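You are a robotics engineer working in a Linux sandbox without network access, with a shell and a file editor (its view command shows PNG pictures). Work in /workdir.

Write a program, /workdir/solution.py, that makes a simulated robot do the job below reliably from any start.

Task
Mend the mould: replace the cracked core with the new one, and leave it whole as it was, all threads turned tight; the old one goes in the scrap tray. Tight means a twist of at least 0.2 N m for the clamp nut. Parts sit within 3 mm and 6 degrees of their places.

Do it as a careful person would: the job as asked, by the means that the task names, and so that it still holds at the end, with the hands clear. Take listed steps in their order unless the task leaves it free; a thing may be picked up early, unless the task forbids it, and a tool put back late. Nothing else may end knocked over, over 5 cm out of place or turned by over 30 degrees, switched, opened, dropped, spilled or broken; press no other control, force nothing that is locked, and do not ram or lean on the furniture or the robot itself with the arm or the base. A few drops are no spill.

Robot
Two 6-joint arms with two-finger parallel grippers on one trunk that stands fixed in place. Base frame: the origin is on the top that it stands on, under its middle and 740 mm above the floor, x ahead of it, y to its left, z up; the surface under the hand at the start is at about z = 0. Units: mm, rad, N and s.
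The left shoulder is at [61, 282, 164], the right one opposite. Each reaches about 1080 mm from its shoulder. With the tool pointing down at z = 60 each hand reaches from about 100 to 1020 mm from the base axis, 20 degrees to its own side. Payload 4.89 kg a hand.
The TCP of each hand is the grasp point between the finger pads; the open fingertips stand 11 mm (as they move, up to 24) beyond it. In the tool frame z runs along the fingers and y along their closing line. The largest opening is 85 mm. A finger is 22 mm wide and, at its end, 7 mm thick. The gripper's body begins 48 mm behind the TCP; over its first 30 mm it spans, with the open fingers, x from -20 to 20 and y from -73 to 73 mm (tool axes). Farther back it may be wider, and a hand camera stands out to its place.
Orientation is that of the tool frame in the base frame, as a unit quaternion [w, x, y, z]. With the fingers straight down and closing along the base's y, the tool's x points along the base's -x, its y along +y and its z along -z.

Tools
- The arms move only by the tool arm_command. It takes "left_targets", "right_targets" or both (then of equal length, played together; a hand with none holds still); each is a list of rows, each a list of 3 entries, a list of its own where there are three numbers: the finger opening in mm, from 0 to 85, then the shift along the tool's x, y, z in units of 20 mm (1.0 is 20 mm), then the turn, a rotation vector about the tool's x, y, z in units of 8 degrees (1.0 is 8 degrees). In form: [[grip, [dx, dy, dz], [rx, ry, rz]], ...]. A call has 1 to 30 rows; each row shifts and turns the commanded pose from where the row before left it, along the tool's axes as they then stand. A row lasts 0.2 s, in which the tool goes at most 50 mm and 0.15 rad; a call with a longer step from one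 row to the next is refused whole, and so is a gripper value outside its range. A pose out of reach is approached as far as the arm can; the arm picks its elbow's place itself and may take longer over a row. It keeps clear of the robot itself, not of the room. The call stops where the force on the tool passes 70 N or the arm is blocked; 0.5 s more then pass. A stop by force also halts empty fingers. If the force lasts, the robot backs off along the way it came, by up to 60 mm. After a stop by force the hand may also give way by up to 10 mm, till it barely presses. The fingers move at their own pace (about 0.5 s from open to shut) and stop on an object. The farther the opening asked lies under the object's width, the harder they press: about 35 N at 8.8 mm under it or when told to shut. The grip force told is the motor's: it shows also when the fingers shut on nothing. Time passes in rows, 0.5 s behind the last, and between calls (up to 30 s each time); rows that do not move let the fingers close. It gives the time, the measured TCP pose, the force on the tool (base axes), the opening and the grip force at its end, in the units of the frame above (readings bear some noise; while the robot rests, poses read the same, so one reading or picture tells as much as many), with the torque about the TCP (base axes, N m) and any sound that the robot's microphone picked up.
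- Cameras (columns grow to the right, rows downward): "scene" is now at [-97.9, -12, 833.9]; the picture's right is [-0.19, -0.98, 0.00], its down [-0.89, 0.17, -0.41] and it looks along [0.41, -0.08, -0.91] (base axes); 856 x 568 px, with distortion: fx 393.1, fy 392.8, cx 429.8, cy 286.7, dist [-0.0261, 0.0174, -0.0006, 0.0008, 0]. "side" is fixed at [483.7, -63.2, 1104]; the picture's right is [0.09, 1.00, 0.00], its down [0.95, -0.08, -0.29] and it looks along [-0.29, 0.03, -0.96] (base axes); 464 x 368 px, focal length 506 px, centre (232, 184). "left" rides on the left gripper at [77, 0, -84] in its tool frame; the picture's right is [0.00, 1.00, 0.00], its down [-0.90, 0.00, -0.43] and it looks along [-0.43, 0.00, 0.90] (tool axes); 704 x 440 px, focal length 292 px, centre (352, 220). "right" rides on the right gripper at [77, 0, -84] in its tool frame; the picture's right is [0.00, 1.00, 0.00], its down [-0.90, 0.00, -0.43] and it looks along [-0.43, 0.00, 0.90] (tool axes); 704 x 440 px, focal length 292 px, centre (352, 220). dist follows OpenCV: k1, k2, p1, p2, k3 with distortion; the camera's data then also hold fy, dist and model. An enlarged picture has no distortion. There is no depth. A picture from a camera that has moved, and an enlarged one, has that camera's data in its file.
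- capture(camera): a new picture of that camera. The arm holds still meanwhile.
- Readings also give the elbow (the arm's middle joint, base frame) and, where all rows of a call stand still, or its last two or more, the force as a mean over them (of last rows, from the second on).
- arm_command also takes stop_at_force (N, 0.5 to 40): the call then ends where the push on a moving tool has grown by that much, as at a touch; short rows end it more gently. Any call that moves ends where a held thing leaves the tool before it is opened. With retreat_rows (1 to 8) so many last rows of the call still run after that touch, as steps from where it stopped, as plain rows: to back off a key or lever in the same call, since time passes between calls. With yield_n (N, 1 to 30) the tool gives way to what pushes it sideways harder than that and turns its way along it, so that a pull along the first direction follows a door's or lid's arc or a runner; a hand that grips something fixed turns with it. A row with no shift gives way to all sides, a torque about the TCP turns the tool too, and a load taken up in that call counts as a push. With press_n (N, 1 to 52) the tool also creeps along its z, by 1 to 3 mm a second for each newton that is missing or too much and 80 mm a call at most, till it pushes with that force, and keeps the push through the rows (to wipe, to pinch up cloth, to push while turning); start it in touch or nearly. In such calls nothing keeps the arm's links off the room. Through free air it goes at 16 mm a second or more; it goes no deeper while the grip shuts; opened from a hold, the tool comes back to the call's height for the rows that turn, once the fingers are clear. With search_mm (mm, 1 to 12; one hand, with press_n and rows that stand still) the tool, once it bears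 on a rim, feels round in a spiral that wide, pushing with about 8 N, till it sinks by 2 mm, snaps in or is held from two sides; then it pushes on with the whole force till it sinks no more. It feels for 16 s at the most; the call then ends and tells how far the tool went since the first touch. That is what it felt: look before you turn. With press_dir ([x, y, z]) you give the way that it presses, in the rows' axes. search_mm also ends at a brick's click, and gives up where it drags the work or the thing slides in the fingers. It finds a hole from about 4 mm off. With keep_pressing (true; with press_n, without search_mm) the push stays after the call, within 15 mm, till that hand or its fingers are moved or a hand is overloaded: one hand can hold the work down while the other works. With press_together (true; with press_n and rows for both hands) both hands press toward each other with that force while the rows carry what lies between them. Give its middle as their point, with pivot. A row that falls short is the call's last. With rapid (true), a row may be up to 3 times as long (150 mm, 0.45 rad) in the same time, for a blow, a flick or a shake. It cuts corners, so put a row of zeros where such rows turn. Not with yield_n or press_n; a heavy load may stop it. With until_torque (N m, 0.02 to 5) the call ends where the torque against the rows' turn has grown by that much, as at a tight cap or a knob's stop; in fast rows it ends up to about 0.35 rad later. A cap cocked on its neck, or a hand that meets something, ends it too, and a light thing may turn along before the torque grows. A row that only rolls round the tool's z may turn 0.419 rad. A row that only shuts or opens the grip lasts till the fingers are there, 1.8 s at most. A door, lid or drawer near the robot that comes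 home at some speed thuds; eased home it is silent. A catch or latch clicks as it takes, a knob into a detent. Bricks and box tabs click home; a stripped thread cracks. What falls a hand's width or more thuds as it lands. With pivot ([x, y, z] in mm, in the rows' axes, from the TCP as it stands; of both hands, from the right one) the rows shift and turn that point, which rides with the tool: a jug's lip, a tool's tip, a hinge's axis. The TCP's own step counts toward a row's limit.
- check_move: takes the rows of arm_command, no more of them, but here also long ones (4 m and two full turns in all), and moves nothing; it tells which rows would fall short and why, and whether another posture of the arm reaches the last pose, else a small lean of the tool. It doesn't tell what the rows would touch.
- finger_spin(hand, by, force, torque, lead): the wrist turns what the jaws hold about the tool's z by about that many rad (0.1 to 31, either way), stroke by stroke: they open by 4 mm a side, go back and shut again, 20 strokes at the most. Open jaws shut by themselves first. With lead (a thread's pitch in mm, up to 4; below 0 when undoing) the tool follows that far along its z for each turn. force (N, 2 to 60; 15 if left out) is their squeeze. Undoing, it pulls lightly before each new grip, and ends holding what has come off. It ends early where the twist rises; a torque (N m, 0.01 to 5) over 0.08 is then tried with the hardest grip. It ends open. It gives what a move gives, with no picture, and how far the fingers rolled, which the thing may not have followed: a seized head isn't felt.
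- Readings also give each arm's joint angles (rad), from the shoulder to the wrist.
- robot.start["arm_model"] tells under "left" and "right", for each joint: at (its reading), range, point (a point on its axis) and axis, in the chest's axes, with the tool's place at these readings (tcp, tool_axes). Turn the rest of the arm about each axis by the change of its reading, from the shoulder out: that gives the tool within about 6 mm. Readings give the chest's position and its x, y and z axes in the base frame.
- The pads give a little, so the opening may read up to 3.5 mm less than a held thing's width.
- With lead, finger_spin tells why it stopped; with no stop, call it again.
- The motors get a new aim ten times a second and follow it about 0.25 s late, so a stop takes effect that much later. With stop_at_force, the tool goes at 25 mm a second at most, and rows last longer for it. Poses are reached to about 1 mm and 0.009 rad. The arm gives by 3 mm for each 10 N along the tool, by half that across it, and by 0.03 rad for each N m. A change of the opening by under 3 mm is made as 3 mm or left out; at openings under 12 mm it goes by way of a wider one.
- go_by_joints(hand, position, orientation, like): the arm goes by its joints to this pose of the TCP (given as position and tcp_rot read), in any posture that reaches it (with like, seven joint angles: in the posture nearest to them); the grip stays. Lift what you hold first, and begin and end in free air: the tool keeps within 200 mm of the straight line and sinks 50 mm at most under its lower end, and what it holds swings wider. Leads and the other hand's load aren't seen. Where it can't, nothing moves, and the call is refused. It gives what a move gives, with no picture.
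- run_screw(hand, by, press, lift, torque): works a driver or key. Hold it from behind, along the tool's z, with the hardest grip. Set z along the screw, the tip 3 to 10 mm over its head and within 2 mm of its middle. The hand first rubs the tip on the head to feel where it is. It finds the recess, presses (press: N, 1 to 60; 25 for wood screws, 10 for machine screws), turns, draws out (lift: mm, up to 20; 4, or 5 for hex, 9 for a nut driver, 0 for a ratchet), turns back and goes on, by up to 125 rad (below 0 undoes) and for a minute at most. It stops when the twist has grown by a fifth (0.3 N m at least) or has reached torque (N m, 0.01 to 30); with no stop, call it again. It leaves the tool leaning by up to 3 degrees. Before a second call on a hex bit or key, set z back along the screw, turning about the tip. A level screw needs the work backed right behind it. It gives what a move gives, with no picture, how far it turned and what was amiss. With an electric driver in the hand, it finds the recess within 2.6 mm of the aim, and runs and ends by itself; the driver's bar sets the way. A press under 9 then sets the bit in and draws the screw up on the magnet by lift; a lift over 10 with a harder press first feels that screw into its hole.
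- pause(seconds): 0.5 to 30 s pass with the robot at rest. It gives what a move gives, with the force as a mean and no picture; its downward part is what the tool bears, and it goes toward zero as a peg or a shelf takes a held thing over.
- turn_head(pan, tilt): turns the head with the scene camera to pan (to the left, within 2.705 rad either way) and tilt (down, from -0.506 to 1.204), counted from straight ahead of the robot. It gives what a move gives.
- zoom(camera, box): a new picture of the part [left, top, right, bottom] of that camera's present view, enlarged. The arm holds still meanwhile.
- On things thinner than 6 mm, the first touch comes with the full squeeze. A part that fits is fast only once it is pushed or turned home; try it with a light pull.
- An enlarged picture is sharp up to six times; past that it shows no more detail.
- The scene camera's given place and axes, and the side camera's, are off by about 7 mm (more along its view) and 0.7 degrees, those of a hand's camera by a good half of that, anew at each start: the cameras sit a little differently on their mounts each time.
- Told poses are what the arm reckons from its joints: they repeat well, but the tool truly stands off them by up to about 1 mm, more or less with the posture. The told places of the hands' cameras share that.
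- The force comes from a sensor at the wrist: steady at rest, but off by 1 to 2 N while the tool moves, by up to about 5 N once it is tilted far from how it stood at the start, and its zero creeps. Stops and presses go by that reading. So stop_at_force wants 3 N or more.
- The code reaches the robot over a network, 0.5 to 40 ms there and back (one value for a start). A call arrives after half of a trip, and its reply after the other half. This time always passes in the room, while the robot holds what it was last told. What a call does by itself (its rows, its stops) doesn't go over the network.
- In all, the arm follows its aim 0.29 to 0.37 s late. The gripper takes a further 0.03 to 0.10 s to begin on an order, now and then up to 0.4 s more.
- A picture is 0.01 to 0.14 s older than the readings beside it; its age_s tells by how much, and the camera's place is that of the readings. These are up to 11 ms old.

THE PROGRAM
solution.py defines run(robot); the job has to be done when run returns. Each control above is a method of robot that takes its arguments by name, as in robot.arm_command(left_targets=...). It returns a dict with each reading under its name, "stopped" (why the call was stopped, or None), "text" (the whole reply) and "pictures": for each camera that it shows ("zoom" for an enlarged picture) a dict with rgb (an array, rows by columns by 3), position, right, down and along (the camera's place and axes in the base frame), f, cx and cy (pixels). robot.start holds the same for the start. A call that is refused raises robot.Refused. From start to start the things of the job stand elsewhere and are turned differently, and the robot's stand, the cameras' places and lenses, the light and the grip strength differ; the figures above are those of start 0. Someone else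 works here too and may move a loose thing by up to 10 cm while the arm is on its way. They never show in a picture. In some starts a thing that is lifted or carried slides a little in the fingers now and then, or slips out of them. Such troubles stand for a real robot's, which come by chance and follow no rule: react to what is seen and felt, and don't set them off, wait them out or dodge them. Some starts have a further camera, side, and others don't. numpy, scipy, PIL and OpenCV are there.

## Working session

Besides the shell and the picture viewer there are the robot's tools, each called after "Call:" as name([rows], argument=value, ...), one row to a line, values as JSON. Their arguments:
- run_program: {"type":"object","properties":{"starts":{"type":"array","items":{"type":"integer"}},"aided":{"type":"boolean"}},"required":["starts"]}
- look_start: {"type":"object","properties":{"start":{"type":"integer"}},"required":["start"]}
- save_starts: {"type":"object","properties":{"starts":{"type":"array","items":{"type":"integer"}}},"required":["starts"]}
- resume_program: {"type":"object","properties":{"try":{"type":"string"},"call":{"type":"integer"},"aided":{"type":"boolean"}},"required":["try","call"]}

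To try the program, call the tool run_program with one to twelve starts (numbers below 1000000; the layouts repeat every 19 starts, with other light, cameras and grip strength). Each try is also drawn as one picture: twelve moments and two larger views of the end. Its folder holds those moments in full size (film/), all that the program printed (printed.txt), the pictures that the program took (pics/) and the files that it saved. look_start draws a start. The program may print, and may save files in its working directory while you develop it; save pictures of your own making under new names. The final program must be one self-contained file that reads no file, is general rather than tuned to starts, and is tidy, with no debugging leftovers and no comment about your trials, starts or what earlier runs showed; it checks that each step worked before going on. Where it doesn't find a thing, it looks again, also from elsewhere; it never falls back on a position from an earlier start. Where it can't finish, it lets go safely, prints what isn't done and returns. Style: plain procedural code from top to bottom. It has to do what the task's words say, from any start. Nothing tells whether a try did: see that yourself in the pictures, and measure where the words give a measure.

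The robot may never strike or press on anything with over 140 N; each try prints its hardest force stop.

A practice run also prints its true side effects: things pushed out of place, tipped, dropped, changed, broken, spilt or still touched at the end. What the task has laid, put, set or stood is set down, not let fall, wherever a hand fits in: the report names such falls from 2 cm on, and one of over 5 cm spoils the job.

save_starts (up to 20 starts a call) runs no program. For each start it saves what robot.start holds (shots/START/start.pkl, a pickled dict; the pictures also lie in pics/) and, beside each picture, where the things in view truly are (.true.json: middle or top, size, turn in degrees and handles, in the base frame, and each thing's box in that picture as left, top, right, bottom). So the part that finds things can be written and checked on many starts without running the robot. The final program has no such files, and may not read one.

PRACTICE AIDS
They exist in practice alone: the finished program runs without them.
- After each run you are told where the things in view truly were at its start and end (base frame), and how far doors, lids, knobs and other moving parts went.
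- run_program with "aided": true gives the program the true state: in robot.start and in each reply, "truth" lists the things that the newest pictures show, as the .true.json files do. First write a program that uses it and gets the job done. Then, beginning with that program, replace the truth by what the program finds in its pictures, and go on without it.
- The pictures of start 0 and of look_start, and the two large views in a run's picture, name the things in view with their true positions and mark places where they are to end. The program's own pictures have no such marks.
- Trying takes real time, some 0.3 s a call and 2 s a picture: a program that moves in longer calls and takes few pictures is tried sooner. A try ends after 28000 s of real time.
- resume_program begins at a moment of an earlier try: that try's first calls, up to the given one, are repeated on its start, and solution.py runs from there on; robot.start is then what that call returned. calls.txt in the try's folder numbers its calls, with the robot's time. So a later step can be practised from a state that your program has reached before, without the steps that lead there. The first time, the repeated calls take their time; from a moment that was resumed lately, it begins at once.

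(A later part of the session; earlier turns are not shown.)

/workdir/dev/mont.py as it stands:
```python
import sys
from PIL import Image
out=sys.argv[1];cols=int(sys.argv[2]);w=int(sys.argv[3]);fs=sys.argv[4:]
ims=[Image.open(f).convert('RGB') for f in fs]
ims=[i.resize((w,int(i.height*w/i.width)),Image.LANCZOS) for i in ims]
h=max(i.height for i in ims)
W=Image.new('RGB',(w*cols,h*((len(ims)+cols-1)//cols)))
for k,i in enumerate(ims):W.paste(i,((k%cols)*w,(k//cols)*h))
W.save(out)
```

Call:
run_program(starts=[5,15,17,2,3,4,6,7,9,10,12,13], aided=true)

```text
start 5: the program crashed; ended at 35 s after 22 calls; force stops 0; side effects: none; picture: runs/017_start5/film.png
truly, at the start (base frame, mm): new core middle [89.0, -23.0, 13.0], turned -44.0 degrees; cavity plate middle [175.0, 200.0, 83.0], turned -90.0 degrees; sprue bush middle [175.0, 200.0, 94.0], turned -90.0 degrees; locating ring middle [175.0, 200.0, 104.0], turned -90.0 degrees; guide bush middle [175.0, 268.0, 89.0], turned -90.0 degrees; guide bush middle [175.0, 132.0, 89.0], turned -90.0 degrees; clamp nut middle [175.0, 268.0, 114.0], turned -90.0 degrees; clamp nut middle [175.0, 132.0, 114.0], turned -90.0 degrees; scrap tray top [270.0, -140.0, 4.0], turned -90.0 degrees; leaflet middle [390.0, 317.0, 133.0], turned -82.0 degrees
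truly, at the end (base frame, mm): new core middle [89.0, -23.0, 13.0], turned -44.0 degrees; cavity plate middle [175.0, 200.0, 83.0], turned -90.0 degrees; sprue bush middle [175.0, 200.0, 94.0], turned -90.0 degrees; locating ring middle [175.0, 200.0, 104.0], turned -90.0 degrees; guide bush middle [175.0, 268.0, 89.0], turned -90.0 degrees; guide bush middle [175.0, 132.0, 89.0], turned -90.0 degrees; clamp nut middle [175.0, 268.0, 114.0], turned -90.0 degrees; clamp nut middle [175.0, 132.0, 114.0], turned -90.0 degrees; scrap tray top [270.0, -140.0, 4.0], turned -90.0 degrees; leaflet middle [390.0, 317.0, 133.0], turned -82.0 degrees; scrap tray middle [270.0, -140.0, 16.0], turned -90.0 degrees
left [ 78.2 239.8 660.3 -38.5   0. ] [0.644, -0.391, 0.0, 0.883, 0.49, 1.574, -0.03] [-74.0, 512.1, 557.2]
Traceback (most recent call last):
  File "solution.py", line 443, in run
    try:job()
        ~~~^^
  File "solution.py", line 431, in job
    pick('core','new core',36.5,48,37)
    ~~~~^^^^^^^^^^^^^^^^^^^^^^^^^^^^^^
  File "solution.py", line 360, in pick
    must(travel(HAND,th['xy'],th['box'][2]+12+tip_reach(opening),yaw),'to '+name)
                                                                 ^^^
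UnboundLocalError: cannot access local variable 'yaw' where it is not associated with a value

start 15: the program ran to its end; ended at 115 s after 94 calls; force stops 0; side effects: none; picture: runs/017_start15/film.png
truly, at the start (base frame, mm): new core middle [122.0, 13.0, 13.0], turned -61.0 degrees; cavity plate middle [175.0, 150.0, 83.0], turned -90.0 degrees; sprue bush middle [175.0, 150.0, 94.0], turned -90.0 degrees; locating ring middle [175.0, 150.0, 104.0], turned -90.0 degrees; guide bush middle [175.0, 218.0, 89.0], turned -90.0 degrees; guide bush middle [175.0, 82.0, 89.0], turned -90.0 degrees; clamp nut middle [175.0, 218.0, 114.0], turned -90.0 degrees; clamp nut middle [175.0, 82.0, 114.0], turned -90.0 degrees; scrap tray top [270.0, -190.0, 4.0], turned -90.0 degrees; leaflet middle [481.0, 34.0, 133.0], turned -95.0 degrees; scrap tray middle [270.0, -190.0, 16.0], turned -90.0 degrees
truly, at the end (base frame, mm): new core middle [320.0, 140.0, 13.0], turned -15.0 degrees; cavity plate middle [175.0, 150.0, 83.0], turned -90.0 degrees; sprue bush middle [175.0, 150.0, 94.0], turned -90.0 degrees; locating ring middle [175.0, 150.0, 104.0], turned -90.0 degrees; guide bush middle [175.0, 218.0, 89.0], turned -90.0 degrees; guide bush middle [175.0, 82.0, 89.0], turned -90.0 degrees; clamp nut middle [175.0, 218.0, 114.0], turned -90.0 degrees; clamp nut middle [175.0, 82.0, 114.0], turned -90.0 degrees; scrap tray top [270.0, -190.0, 4.0], turned -90.0 degrees; leaflet middle [481.0, 34.0, 133.0], turned -95.0 degrees; scrap tray middle [270.0, -190.0, 16.0], turned -90.0 degrees
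left [ 77.3 240.6 660.  -77.9  -0.1] [0.632, -0.398, 0.0, 0.887, 0.49, 1.569, -0.728] [-76.9, 511.0, 556.0]
   grasp [-0.9  0.2 23.7] 0 255 o 23.6   lifted [-0.3 -0.7 23.4] 0 255 o 23.6   overmould [-0.7 -0.6 23.2] 0 255 o 23.6   overspot [-0.7  0.1 23.4] 0 255 o 23.6 put z 36.5 
   grasp [-0.1  0.4 23.5] 0 255 o 23.6   lifted [-0.2  0.1 23.7] 0 255 o 23.6STOP to pocket stopped in row 7 (right hand): the held thing left the tool; the commanded pose is now the measured one t=71.4 m=[314.3 138.8 175.7  90.2   0. ] aim=[314.3 138.8 175.7  90.2   0. ] F=[-0.3, 0.6, 0.2] Tz=0.0 o=0.0 gf=21.4 stopped in row 7 (right hand): the held thing left the tool; the comma
{'name': 'new core', 'centre': [317.0, 139.0, 13.0], 'size': [30.0, 30.0, 26.0], 'yaw': -15.0, 'tilt': 0, 'foot_top_z': [0.0, 26.0]}
TROUBLE to pocketstopped in row 7 (right hand): the held thing left the tool; the commanded pose is now the measured one
   now {'name': 'new core', 'centre': [317.0, 139.0, 13.0], 'size': [30.0, 30.0, 26.0], 'yaw': -15.0, 'tilt': 0, 'foot_top_z': [0.0, 26.0]}
   grasp [ 0.1 -0.  24.2] 0 255 o 23.6   lifted [-0.  -0.2 24.1] 0 255 o 23.6   overmould [-0.7  0.1 24.6] 0 255 o 23.6STOP carry core stopped in row 10 (right hand): the held thing left the tool; the commanded pose is now the measured one t=89.1 m=[320.  140.  147.5  90.2   0.1] aim=[320.  140.  147.5  90.2   0.1] F=[-0.6, 0.6, -0.1] Tz=0.01 o=0.0 gf=30.5 stopped in row 10 (right hand): the held thing left the tool; the comm
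{'name': 'new core', 'centre': [326.0, 139.0, 13.0], 'size': [30.0, 30.0, 26.0], 'yaw': -15.0, 'tilt': 0, 'foot_top_z': [0.0, 26.0]}
TROUBLE carry corestopped in row 10 (right hand): the held thing left the tool; the commanded pose is now the measured one
   now {'name': 'new core', 'centre': [326.0, 139.0, 13.0], 'size': [30.0, 30.0, 26.0], 'yaw': -15.0, 'tilt': 0, 'foot_top_z': [0.0, 26.0]}
   grasp [-0.1  0.5 23.5] 0 255 o 23.6   lifted [-0.1  0.1 23.5] 0 255 o 23.6   overmould [-0.3  0.2 23.5] 0 255 o 23.6   overspot [ 0.7 -0.  23.4] 0 255 o 23.6 put z 36.7 
END

start 17: the program crashed; ended at 35 s after 22 calls; force stops 0; side effects: none; picture: runs/017_start17/film.png
truly, at the start (base frame, mm): new core middle [98.0, 37.0, 13.0], turned 116.0 degrees; cavity plate middle [175.0, 50.0, 83.0], turned -90.0 degrees; sprue bush middle [175.0, 50.0, 94.0], turned -90.0 degrees; locating ring middle [175.0, 50.0, 104.0], turned -90.0 degrees; guide bush middle [175.0, 118.0, 89.0], turned -90.0 degrees; guide bush middle [175.0, -18.0, 89.0], turned -90.0 degrees; clamp nut middle [175.0, 118.0, 114.0], turned -90.0 degrees; clamp nut middle [175.0, -18.0, 114.0], turned -90.0 degrees; scrap tray top [62.0, -222.0, 4.0], turned 8.0 degrees; leaflet middle [484.0, 67.0, 133.0], turned -77.0 degrees
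truly, at the end (base frame, mm): new core middle [98.0, 37.0, 13.0], turned 116.0 degrees; cavity plate middle [175.0, 50.0, 83.0], turned -90.0 degrees; sprue bush middle [175.0, 50.0, 94.0], turned -90.0 degrees; locating ring middle [175.0, 50.0, 104.0], turned -90.0 degrees; guide bush middle [175.0, 118.0, 89.0], turned -90.0 degrees; guide bush middle [175.0, -18.0, 89.0], turned -90.0 degrees; clamp nut middle [175.0, 118.0, 114.0], turned -90.0 degrees; clamp nut middle [175.0, -18.0, 114.0], turned -90.0 degrees; scrap tray top [62.0, -222.0, 4.0], turned 8.0 degrees; leaflet middle [484.0, 67.0, 133.0], turned -77.0 degrees; scrap tray middle [62.0, -222.0, 16.0], turned 8.0 degrees
left [ 77.7 239.7 660.5 -32.6   0.1] [0.637, -0.393, 0.0, 0.883, 0.489, 1.569, 0.066] [-75.0, 511.1, 556.9]
Traceback (most recent call last):
  File "solution.py", line 443, in run
    try:job()
        ~~~^^
  File "solution.py", line 431, in job
    pick('core','new core',36.5,48,37)
    ~~~~^^^^^^^^^^^^^^^^^^^^^^^^^^^^^^
  File "solution.py", line 360, in pick
    must(travel(HAND,th['xy'],th['box'][2]+12+tip_reach(opening),yaw),'to '+name)
                                                                 ^^^
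UnboundLocalError: cannot access local variable 'yaw' where it is not associated with a value

start 2: the program ran to its end; ended at 127 s after 98 calls; force stops 0; side effects: none; picture: runs/017_start2/film.png
truly, at the start (base frame, mm): new core middle [300.0, -24.0, 13.0], turned 33.0 degrees; cavity plate middle [225.0, 100.0, 83.0], turned -90.0 degrees; sprue bush middle [225.0, 100.0, 94.0], turned -90.0 degrees; locating ring middle [225.0, 100.0, 104.0], turned -90.0 degrees; guide bush middle [225.0, 168.0, 89.0], turned -90.0 degrees; guide bush middle [225.0, 32.0, 89.0], turned -90.0 degrees; clamp nut middle [225.0, 168.0, 114.0], turned -90.0 degrees; clamp nut middle [225.0, 32.0, 114.0], turned -90.0 degrees; scrap tray top [198.0, -191.0, 4.0], turned -94.0 degrees; leaflet middle [541.0, -5.0, 133.0], turned -100.0 degrees
truly, at the end (base frame, mm): new core middle [120.0, 140.0, 13.0], turned 34.0 degrees; cavity plate middle [225.0, 100.0, 83.0], turned -90.0 degrees; sprue bush middle [225.0, 100.0, 94.0], turned -90.0 degrees; locating ring middle [225.0, 100.0, 104.0], turned -90.0 degrees; guide bush middle [225.0, 168.0, 89.0], turned -90.0 degrees; guide bush middle [225.0, 32.0, 89.0], turned -90.0 degrees; clamp nut middle [225.0, 168.0, 114.0], turned -90.0 degrees; clamp nut middle [225.0, 32.0, 114.0], turned -90.0 degrees; scrap tray top [198.0, -191.0, 4.0], turned -94.0 degrees; scrap tray middle [198.0, -191.0, 16.0], turned -94.0 degrees; leaflet middle [541.0, -5.0, 133.0], turned -100.0 degrees
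left [ 78.9 239.2 660.4 -53.5  -0.2] [0.646, -0.393, 0.0, 0.887, 0.497, 1.574, -0.286] [-73.8, 512.8, 557.2]
   grasp [ 0.3  0.4 23.7] 0 33 o 24.5   lifted [ 0.2  0.3 23.7] 0 33 o 24.5   overmould [ 1.2  0.2 24. ] 0 33 o 24.5   overspot [ 0.6  0.4 23.4] 0 33 o 24.5 put z 36.8 
   grasp [ 0.6  0.2 23.5] 0 33 o 24.5   lifted [ 0.4  0.5 23.9] 0 34 o 24.5   overmould [ 0.7 -0.  24.1] 0 34 o 24.5   overspot [ 1.1  0.4 24.2] 0 34 o 24.5 put z 36.7 
   grasp [ 0.9  0.6 23.3] 0 34 o 24.5   lifted [ 0.8 -0.1 23.4] 0 34 o 24.5   overmould [ 0.6 -0.5 23.5] 0 34 o 24.5   overspot [ 0.2  0.4 23. ] 0 34 o 24.5 put z 36.1 
   grasp [ 0.2  0.2 23.4] 0 35 o 24.5   lifted [-0.1  0.6 23.9] 0 35 o 24.5   overmould [ 0.6 -1.  23.2] 0 34 o 24.5   overspot [-0.1  0.1 23.4] 0 34 o 24.5 put z 36.6 
END

start 3: the program ran to its end; ended at 137 s after 105 calls; force stops 0; side effects: none; picture: runs/017_start3/film.png
truly, at the start (base frame, mm): new core middle [330.0, 45.0, 13.0], turned -173.0 degrees; cavity plate middle [225.0, 150.0, 83.0], turned -90.0 degrees; sprue bush middle [225.0, 150.0, 94.0], turned -90.0 degrees; locating ring middle [225.0, 150.0, 104.0], turned -90.0 degrees; guide bush middle [225.0, 218.0, 89.0], turned -90.0 degrees; guide bush middle [225.0, 82.0, 89.0], turned -90.0 degrees; clamp nut middle [225.0, 218.0, 114.0], turned -90.0 degrees; clamp nut middle [225.0, 82.0, 114.0], turned -90.0 degrees; scrap tray top [202.0, -184.0, 4.0], turned 99.0 degrees; leaflet middle [503.0, 143.0, 133.0], turned -96.0 degrees; scrap tray middle [202.0, -184.0, 16.0], turned 99.0 degrees
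truly, at the end (base frame, mm): new core middle [120.0, 140.0, 13.0], turned -167.0 degrees; cavity plate middle [225.0, 150.0, 83.0], turned -90.0 degrees; sprue bush middle [225.0, 150.0, 94.0], turned -90.0 degrees; locating ring middle [225.0, 150.0, 104.0], turned -90.0 degrees; clamp nut middle [225.0, 218.0, 114.0], turned -90.0 degrees; clamp nut middle [225.0, 82.0, 114.0], turned -90.0 degrees; scrap tray top [202.0, -184.0, 4.0], turned 99.0 degrees; scrap tray middle [202.0, -184.0, 16.0], turned 99.0 degrees; leaflet middle [503.0, 143.0, 133.0], turned -96.0 degrees
left [ 78.  239.  660.  -51.1   0.2] [0.651, -0.389, 0.0, 0.883, 0.492, 1.573, -0.241] [-73.2, 512.2, 557.0]
   grasp [-88.7   8.1  23.8] 0 264 o 0.0   lifted [-88.3   8.9  48.5] 0 264 o 0.0   overmould [ 161.2 -137.1  162.7] 0 99 o 0.0   overspot [-242.4 -177.7   42.9] 0 189 o 0.0 put z 31.0 
   MOVED core [120. 140.] {'name': 'new core', 'centre': [362.0, -38.0, 13.0], 'size': [30.0, 30.0, 26.0], 'yaw': -171.0, 'tilt': 0, 'foot_top_z': [0.0, 26.0]}
   grasp [ 0.5  0.6 23.1] 0 190 o 24.5   lifted [ 0.7  0.5 23.2] 0 190 o 24.5   overmould [ 0.6  0.1 22.7] 0 190 o 24.5   overspot [ 0.3  0.2 22.9] 0 190 o 24.5 put z 36.2 
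   grasp [ 0.2 -0.  23.7] 0 191 o 24.1   lifted [ 0.2  0.1 23.7] 0 191 o 24.1   overmould [ 0.1  0.5 24.1] 0 191 o 24.1   overspot [ 0.2 -0.2 23.6] 0 192 o 24.1 put z 36.6 
   grasp [-0.   0.  23.9] 0 193 o 24.1   lifted [-0.2  0.1 24. ] 0 193 o 24.1   overmould [ 0.8  0.4 23.5] 1 192 o 24.1   overspot [-0.  -0.2 24.1] 0 193 o 24.1 put z 37.0 
END

start 4: the program ran to its end; ended at 142 s after 106 calls; force stops 0; side effects: none; picture: runs/017_start4/film.png
truly, at the start (base frame, mm): new core middle [128.0, 123.0, 13.0], turned -170.0 degrees; cavity plate middle [275.0, 150.0, 83.0], turned -90.0 degrees; sprue bush middle [275.0, 150.0, 94.0], turned -90.0 degrees; locating ring middle [275.0, 150.0, 104.0], turned -90.0 degrees; guide bush middle [275.0, 218.0, 89.0], turned -90.0 degrees; guide bush middle [275.0, 82.0, 89.0], turned -90.0 degrees; clamp nut middle [275.0, 218.0, 114.0], turned -90.0 degrees; clamp nut middle [275.0, 82.0, 114.0], turned -90.0 degrees; scrap tray top [312.0, -139.0, 4.0], turned 81.0 degrees; leaflet middle [508.0, 65.0, 133.0], turned -90.0 degrees; scrap tray middle [312.0, -139.0, 16.0], turned 81.0 degrees
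truly, at the end (base frame, mm): new core middle [161.0, 139.0, 13.0], turned -77.0 degrees; cavity plate middle [275.0, 150.0, 83.0], turned -90.0 degrees; sprue bush middle [275.0, 150.0, 94.0], turned -90.0 degrees; locating ring middle [275.0, 150.0, 104.0], turned -90.0 degrees; clamp nut middle [275.0, 218.0, 114.0], turned -90.0 degrees; clamp nut middle [275.0, 82.0, 114.0], turned -90.0 degrees; scrap tray top [312.0, -139.0, 4.0], turned 81.0 degrees; scrap tray middle [312.0, -139.0, 16.0], turned 81.0 degrees; leaflet middle [508.0, 65.0, 133.0], turned -90.0 degrees
left [ 77.3 240.4 659.9 -68.   -0.1] [0.639, -0.396, 0.0, 0.888, 0.492, 1.573, -0.548] [-75.9, 512.1, 556.1]
   grasp [ 1.2  0.2 23.2] 0 280 o 24.4   lifted [ 1.6 -0.9 23.3] 0 280 o 24.4   overmould [ 0.6  0.4 23.5] 0 280 o 24.4   overspot [ 1.  -0.1 23.2] 0 280 o 24.4 put z 36.2 
   MOVED core [160. 140.] {'name': 'new core', 'centre': [158.0, 139.0, 13.0], 'size': [30.0, 30.0, 26.0], 'yaw': -79.0, 'tilt': 0, 'foot_top_z': [0.0, 26.0]}
   grasp [ 0.1  0.2 24. ] 0 281 o 24.0   lifted [ 0.   0.3 24.3] 0 281 o 24.0   overmould [-0.3  0.7 24.4] 0 281 o 24.0   overspot [-0.1  0.1 23.8] 0 282 o 24.0 put z 37.0 
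   grasp [ 0.1 -0.  23.6] 0 282 o 24.0   lifted [-0.1  0.1 24.2] 0 282 o 24.0   overmould [-0.3  0.6 23.8] 0 282 o 24.0   overspot [-0.1 -0.3 24. ] 0 282 o 24.0 put z 36.6 
   grasp [-0.3  0.1 23.7] 0 283 o 24.0   lifted [-0.5  0.4 23.3] 0 283 o 24.0   overmould [-1.5 -0.1 23.5] 0 283 o 24.0   overspot [-0.8 -0.3 23.1] 0 283 o 24.0 put z 36.4 
END

start 6: the program ran to its end; ended at 133 s after 99 calls; force stops 0; side effects: none; picture: runs/017_start6/film.png
truly, at the start (base frame, mm): new core middle [351.0, -70.0, 13.0], turned 16.0 degrees; cavity plate middle [325.0, 100.0, 83.0], turned -90.0 degrees; sprue bush middle [325.0, 100.0, 94.0], turned -90.0 degrees; locating ring middle [325.0, 100.0, 104.0], turned -90.0 degrees; guide bush middle [325.0, 168.0, 89.0], turned -90.0 degrees; guide bush middle [325.0, 32.0, 89.0], turned -90.0 degrees; clamp nut middle [325.0, 168.0, 114.0], turned -90.0 degrees; clamp nut middle [325.0, 32.0, 114.0], turned -90.0 degrees; scrap tray top [250.0, -215.0, 4.0], turned 30.0 degrees; leaflet middle [562.0, 33.0, 133.0], turned -95.0 degrees; scrap tray middle [250.0, -215.0, 16.0], turned 30.0 degrees
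truly, at the end (base frame, mm): new core middle [220.0, 100.0, 13.0], turned 135.0 degrees; cavity plate middle [325.0, 100.0, 83.0], turned -90.0 degrees; sprue bush middle [325.0, 100.0, 94.0], turned -90.0 degrees; locating ring middle [325.0, 100.0, 104.0], turned -90.0 degrees; guide bush middle [325.0, 168.0, 89.0], turned -90.0 degrees; guide bush middle [325.0, 32.0, 89.0], turned -90.0 degrees; clamp nut middle [325.0, 168.0, 114.0], turned -90.0 degrees; clamp nut middle [325.0, 32.0, 114.0], turned -90.0 degrees; scrap tray top [250.0, -215.0, 4.0], turned 30.0 degrees; scrap tray middle [250.0, -215.0, 16.0], turned 30.0 degrees; leaflet middle [562.0, 33.0, 133.0], turned -95.0 degrees
left [ 77.8 239.6 660.  -41.1  -0. ] [0.639, -0.394, 0.0, 0.885, 0.494, 1.569, -0.079] [-75.0, 512.1, 556.0]
   grasp [ 0.4 -0.1 23.8] 0 136 o 23.6   lifted [ 0.3 -0.1 23.9] 0 136 o 23.6   overmould [ 0.4 -0.  23.6] 0 135 o 23.6   overspot [ 0.1  0.2 23.5] 0 135 o 23.6 put z 36.7 
   grasp [ 0.   0.5 23.3] 1 135 o 23.6   lifted [-0.1  0.4 22.9] 0 135 o 23.6   overmould [-0.  -0.  22.8] 0 135 o 23.6   overspot [ 0.2  0.  23.3] 0 135 o 23.6 put z 36.4 
   grasp [-0.   0.1 23.5] 0 135 o 23.6   lifted [ 0.1  0.3 23.6] 0 135 o 23.6   overmould [-0.5  0.  23.7] 0 135 o 23.6   overspot [-0.1  0.2 23.5] 0 135 o 23.6 put z 36.6 
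   grasp [-0.   0.4 23.4] 0 135 o 23.6   lifted [-0.3  0.6 23.1] 0 135 o 23.6   overmould [-0.4 -0.3 27.5] 0 135 o 23.6   overspot [-0.2  0.3 27.6] 0 135 o 23.6 put z 40.3 
END

start 7: the program ran to its end; ended at 119 s after 98 calls; force stops 0; side effects: none; picture: runs/017_start7/film.png
truly, at the start (base frame, mm): new core middle [192.0, -5.0, 13.0], turned 42.0 degrees; cavity plate middle [175.0, 150.0, 83.0], turned -90.0 degrees; sprue bush middle [175.0, 150.0, 94.0], turned -90.0 degrees; locating ring middle [175.0, 150.0, 104.0], turned -90.0 degrees; guide bush middle [175.0, 218.0, 89.0], turned -90.0 degrees; guide bush middle [175.0, 82.0, 89.0], turned -90.0 degrees; clamp nut middle [175.0, 218.0, 114.0], turned -90.0 degrees; clamp nut middle [175.0, 82.0, 114.0], turned -90.0 degrees; scrap tray top [270.0, -190.0, 4.0], turned -90.0 degrees; scrap tray middle [270.0, -190.0, 16.0], turned -90.0 degrees
truly, at the end (base frame, mm): new core middle [180.0, -19.0, 13.0], turned 73.0 degrees; cavity plate middle [175.0, 150.0, 83.0], turned -90.0 degrees; sprue bush middle [175.0, 150.0, 94.0], turned -90.0 degrees; locating ring middle [175.0, 150.0, 104.0], turned -90.0 degrees; guide bush middle [175.0, 218.0, 89.0], turned -90.0 degrees; guide bush middle [175.0, 82.0, 89.0], turned -90.0 degrees; clamp nut middle [175.0, 218.0, 114.0], turned -90.0 degrees; clamp nut middle [175.0, 82.0, 114.0], turned -90.0 degrees; scrap tray top [270.0, -190.0, 4.0], turned -90.0 degrees; scrap tray middle [270.0, -190.0, 16.0], turned -90.0 degrees; leaflet middle [353.0, 105.0, 133.0], turned -90.0 degrees
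left [ 77.7 239.1 660.5 -60.4   0. ] [0.646, -0.391, 0.0, 0.881, 0.492, 1.571, -0.408] [-74.0, 511.9, 556.9]
   grasp [-0.1 -0.5 24.6] 0 342 o 24.1   lifted [-0.2 -0.6 24.7] 0 342 o 24.1   overmould [ 0.2  0.3 24.2] 0 342 o 24.1   overspot [ 0.1 -0.4 24.3] 0 342 o 24.1 put z 37.4 
   grasp [ 0.  -0.5 24.1] 0 343 o 24.1   lifted [-0.5  0.4 23.9] 0 343 o 24.1   overmould [ 0.2 -0.2 24.6] 0 343 o 24.1   overspot [-0.6  0.4 24.4] 0 343 o 24.1 put z 37.1 
   grasp [-0.7  0.3 24.1] 0 343 o 24.1   lifted [-0.9  0.3 23.6] 0 343 o 24.1   overmould [-0.8  0.1 24.4] 0 343 o 24.1   overspot [-0.7 -0.3 24.3] 0 343 o 24.1 put z 37.0 
   grasp [-0.6  0.4 24.2] 0 343 o 24.1   lifted [-0.8  0.4 23.6] 0 343 o 24.1   overmould [-0.8 -0.3 24.4] 0 343 o 24.1   overspot [-0.1 -0.3 24.5] 0 343 o 24.1 put z 36.9 
END

start 9: the program ran to its end; ended at 137 s after 99 calls; force stops 0; side effects: none; picture: runs/017_start9/film.png
truly, at the start (base frame, mm): new core middle [277.0, -237.0, 13.0], turned -9.0 degrees; cavity plate middle [275.0, 50.0, 83.0], turned -90.0 degrees; sprue bush middle [275.0, 50.0, 94.0], turned -90.0 degrees; locating ring middle [275.0, 50.0, 104.0], turned -90.0 degrees; guide bush middle [275.0, 118.0, 89.0], turned -90.0 degrees; guide bush middle [275.0, -18.0, 89.0], turned -90.0 degrees; clamp nut middle [275.0, 118.0, 114.0], turned -90.0 degrees; clamp nut middle [275.0, -18.0, 114.0], turned -90.0 degrees; scrap tray top [328.0, -121.0, 4.0], turned -168.0 degrees; leaflet middle [581.0, 110.0, 133.0], turned -98.0 degrees
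truly, at the end (base frame, mm): new core middle [160.0, 100.0, 13.0], turned 79.0 degrees; cavity plate middle [275.0, 50.0, 83.0], turned -90.0 degrees; sprue bush middle [275.0, 50.0, 94.0], turned -90.0 degrees; locating ring middle [275.0, 50.0, 104.0], turned -90.0 degrees; clamp nut middle [275.0, 118.0, 114.0], turned -90.0 degrees; clamp nut middle [275.0, -18.0, 114.0], turned -90.0 degrees; scrap tray top [328.0, -121.0, 4.0], turned -168.0 degrees; scrap tray middle [328.0, -121.0, 16.0], turned -168.0 degrees; leaflet middle [581.0, 110.0, 133.0], turned -98.0 degrees
left [ 78.  238.8 660.2 -32.   -0.2] [0.654, -0.391, 0.0, 0.885, 0.496, 1.576, 0.094] [-72.9, 512.9, 556.9]
   grasp [-0.1 -0.5 23.7] 0 80 o 24.5   lifted [ 0.2  0.3 23.5] 0 80 o 24.5   overmould [-0.3  0.1 23. ] 0 80 o 24.5   overspot [-0.2  0.4 23.4] 0 80 o 24.5 put z 36.6 
   grasp [-0.2  0.3 24.1] 0 80 o 23.9   lifted [-0.2  0.5 24.2] 0 80 o 23.9   overmould [-0.2 -0.3 24.1] 0 80 o 23.9   overspot [ 0.3 -0.1 24.5] 0 80 o 23.9 put z 37.1 
   grasp [-0.2 -0.  24.1] 0 79 o 23.9   lifted [-0.2 -0.  24.4] 0 79 o 23.9   overmould [ 0.2 -0.4 24.2] 0 79 o 23.9   overspot [-0.5  0.3 24.2] 0 79 o 23.9 put z 37.1 
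   grasp [-0.6  0.2 23.9] 0 79 o 23.9   lifted [-0.6  0.4 23.7] 0 79 o 23.9   overmould [ 0.2  0.4 24.2] 0 78 o 23.9   overspot [ 0.4 -0.3 24. ] 0 79 o 23.9 put z 36.9 
END

start 10: the program ran to its end; ended at 134 s after 100 calls; force stops 0; side effects: none; picture: runs/017_start10/film.png
truly, at the start (base frame, mm): new core middle [173.0, 45.0, 13.0], turned 154.0 degrees; cavity plate middle [225.0, 200.0, 83.0], turned -90.0 degrees; sprue bush middle [225.0, 200.0, 94.0], turned -90.0 degrees; locating ring middle [225.0, 200.0, 104.0], turned -90.0 degrees; guide bush middle [225.0, 268.0, 89.0], turned -90.0 degrees; guide bush middle [225.0, 132.0, 89.0], turned -90.0 degrees; clamp nut middle [225.0, 268.0, 114.0], turned -90.0 degrees; clamp nut middle [225.0, 132.0, 114.0], turned -90.0 degrees; scrap tray top [320.0, -140.0, 4.0], turned -90.0 degrees; leaflet middle [433.0, 312.0, 133.0], turned -97.0 degrees
truly, at the end (base frame, mm): new core middle [120.0, 180.0, 13.0], turned -133.0 degrees; cavity plate middle [225.0, 200.0, 83.0], turned -90.0 degrees; locating ring middle [225.0, 200.0, 104.0], turned -90.0 degrees; clamp nut middle [225.0, 268.0, 114.0], turned -90.0 degrees; clamp nut middle [225.0, 132.0, 114.0], turned -90.0 degrees; scrap tray top [320.0, -140.0, 4.0], turned -90.0 degrees; leaflet middle [433.0, 312.0, 133.0], turned -97.0 degrees; scrap tray middle [320.0, -140.0, 16.0], turned -90.0 degrees
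left [ 78.3 240.1 660.2 -72.3   0.1] [0.632, -0.393, 0.0, 0.883, 0.487, 1.569, -0.63] [-74.9, 511.2, 557.0]
   grasp [ 0.4 -0.2 23.7] 0 228 o 24.0   lifted [ 0.8  0.2 23.8] 0 228 o 24.0   overmould [ 0.5  0.3 23.4] 0 228 o 24.0   overspot [ 1.1 -0.  23.4] 0 228 o 24.0 put z 36.7 
   grasp [ 0.5 -0.5 23.4] 0 228 o 24.0   lifted [ 0.5  0.  22.9] 0 228 o 24.0   overmould [ 0.8 -0.  23.9] 0 228 o 24.0   overspot [ 0.7  0.2 23.6] 0 228 o 24.0 put z 36.5 
   grasp [ 0.7  0.4 24.2] 0 227 o 24.0   lifted [ 0.8  0.4 23.5] 0 227 o 24.0   overmould [ 0.7 -0.2 24.4] 0 227 o 24.0   overspot [ 0.4  0.4 23.3] 0 227 o 24.0 put z 36.9 
   grasp [ 1.2 -0.2 23.8] 0 227 o 24.0   lifted [ 0.5  0.3 23.6] 0 227 o 24.0   overmould [ 0.8  0.  23.7] 0 227 o 24.0   overspot [ 0.7 -0.  23.4] 0 227 o 24.0 put z 36.8 
END

start 12: the program ran to its end; ended at 131 s after 98 calls; force stops 0; side effects: none; picture: runs/017_start12/film.png
truly, at the start (base frame, mm): new core middle [182.0, -70.0, 13.0], turned 76.0 degrees; cavity plate middle [225.0, 100.0, 83.0], turned -90.0 degrees; sprue bush middle [225.0, 100.0, 94.0], turned -90.0 degrees; locating ring middle [225.0, 100.0, 104.0], turned -90.0 degrees; guide bush middle [225.0, 168.0, 89.0], turned -90.0 degrees; guide bush middle [225.0, 32.0, 89.0], turned -90.0 degrees; clamp nut middle [225.0, 168.0, 114.0], turned -90.0 degrees; clamp nut middle [225.0, 32.0, 114.0], turned -90.0 degrees; scrap tray top [172.0, -214.0, 4.0], turned 132.0 degrees; leaflet middle [519.0, 128.0, 133.0], turned -78.0 degrees
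truly, at the end (base frame, mm): new core middle [120.0, 140.0, 13.0], turned 136.0 degrees; cavity plate middle [225.0, 100.0, 83.0], turned -90.0 degrees; sprue bush middle [225.0, 100.0, 94.0], turned -90.0 degrees; locating ring middle [225.0, 100.0, 104.0], turned -90.0 degrees; clamp nut middle [225.0, 168.0, 114.0], turned -90.0 degrees; clamp nut middle [225.0, 32.0, 114.0], turned -90.0 degrees; scrap tray top [172.0, -214.0, 4.0], turned 132.0 degrees; scrap tray middle [172.0, -214.0, 16.0], turned 132.0 degrees; leaflet middle [519.0, 128.0, 133.0], turned -78.0 degrees
left [ 78.  239.5 660.4 -37.   -0.1] [0.646, -0.393, 0.0, 0.885, 0.494, 1.573, 0.0] [-74.0, 512.0, 557.1]
   grasp [ 0.5  0.  23.4] 0 136 o 24.1   lifted [ 0.5  0.2 23.4] 0 136 o 24.1   overmould [-0.2  0.1 23.3] 0 136 o 24.1   overspot [-0.  -0.4 23.5] 0 136 o 24.1 put z 36.4 
   grasp [-0.1 -0.5 23.5] 0 136 o 24.1   lifted [-0.2 -0.4 23.8] 0 136 o 24.1   overmould [-0.7  0.1 23.4] 0 136 o 24.1   overspot [-0.1 -0.3 24. ] 0 136 o 24.1 put z 36.7 
   grasp [-0.4  0.1 23. ] 0 136 o 24.1   lifted [ 0.   0.2 22.6] 0 136 o 24.1   overmould [-0.8  0.1 23.1] 0 136 o 24.1   overspot [-0.1 -0.  23. ] 0 136 o 24.1 put z 36.1 
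   grasp [-0.1 -0.3 23.8] 0 136 o 24.1   lifted [ 0.  -0.  23.7] 0 136 o 24.1   overmould [-0.5  0.2 23.1] 0 136 o 24.1   overspot [-0.2  0.7 23.4] 0 136 o 24.1 put z 36.6 
END

start 13: the program ran to its end; ended at 132 s after 99 calls; force stops 0; side effects: none; picture: runs/017_start13/film.png
truly, at the start (base frame, mm): new core middle [285.0, -40.0, 13.0], turned 121.0 degrees; cavity plate middle [275.0, 150.0, 83.0], turned -90.0 degrees; sprue bush middle [275.0, 150.0, 94.0], turned -90.0 degrees; locating ring middle [275.0, 150.0, 104.0], turned -90.0 degrees; guide bush middle [275.0, 218.0, 89.0], turned -90.0 degrees; guide bush middle [275.0, 82.0, 89.0], turned -90.0 degrees; clamp nut middle [275.0, 218.0, 114.0], turned -90.0 degrees; clamp nut middle [275.0, 82.0, 114.0], turned -90.0 degrees; scrap tray top [370.0, -190.0, 4.0], turned -90.0 degrees; leaflet middle [457.0, 108.0, 133.0], turned -88.0 degrees; scrap tray middle [370.0, -190.0, 16.0], turned -90.0 degrees
truly, at the end (base frame, mm): new core middle [159.0, 139.0, 13.0], turned 166.0 degrees; cavity plate middle [275.0, 150.0, 83.0], turned -90.0 degrees; locating ring middle [275.0, 150.0, 104.0], turned -90.0 degrees; clamp nut middle [275.0, 218.0, 114.0], turned -90.0 degrees; clamp nut middle [275.0, 82.0, 114.0], turned -90.0 degrees; scrap tray top [370.0, -190.0, 4.0], turned -90.0 degrees; leaflet middle [457.0, 108.0, 133.0], turned -88.0 degrees; scrap tray middle [370.0, -190.0, 16.0], turned -90.0 degrees
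left [ 76.5 239.7 659.5 -65.   -0. ] [0.649, -0.396, 0.0, 0.888, 0.496, 1.573, -0.485] [-75.0, 512.9, 555.8]
   grasp [ 0.2 -0.8 24. ] 0 166 o 24.0   lifted [ 0.3 -0.6 23.8] 0 166 o 24.0   overmould [ 0.5  0.8 24.2] 1 166 o 24.0   overspot [ 0.3 -0.5 24.4] 0 166 o 24.0 put z 37.0 
   grasp [ 1.2 -0.7 24.3] 0 166 o 24.0   lifted [ 1.1 -0.3 24.7] 0 166 o 24.0   overmould [ 0.7  1.2 24.6] 0 166 o 24.0   overspot [ 1.2 -0.4 24. ] 0 166 o 24.0 put z 37.1 
   grasp [ 1.  -0.7 23.3] 0 166 o 24.0   lifted [ 1.  -0.5 23.5] 0 166 o 24.0   overmould [ 0.4  0.8 25.5] 0 165 o 23.6   overspot [ 0.6 -0.2 25.4] 0 166 o 23.6 put z 38.0 
   grasp [ 1.2 -1.  23.7] 0 166 o 24.0   lifted [ 1.1 -0.7 23.5] 0 166 o 24.0   overmould [ 0.5  0.8 23.3] 0 165 o 24.0   overspot [ 1.4 -0.4 23.2] 0 166 o 24.0 put z 36.7 
END
```

```bash
cd /workdir/runs; python3 ../dev/mont.py /tmp/m1.png 4 480 $(for s in 016_start8 016_start11 016_start16 017_start5 017_start15 017_start17 017_start2 017_start3 017_start4 017_start6 017_start7 017_start9 017_start10 017_start12 017_start13 015_start1; do ls $s/d002_survey.png 2>/dev/null || ls $s/d004_survey.png; done); python3 ../dev/mont.py /tmp/m2.png 4 480 $(for s in 016_start8 016_start11 016_start16 017_start5 017_start15 017_start17 017_start2 017_start3 017_start4 017_start6 017_start7 017_start9 017_start10 017_start12 017_start13; do ls $s/d005_calib.png; done)
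```

```text
(no output)
```

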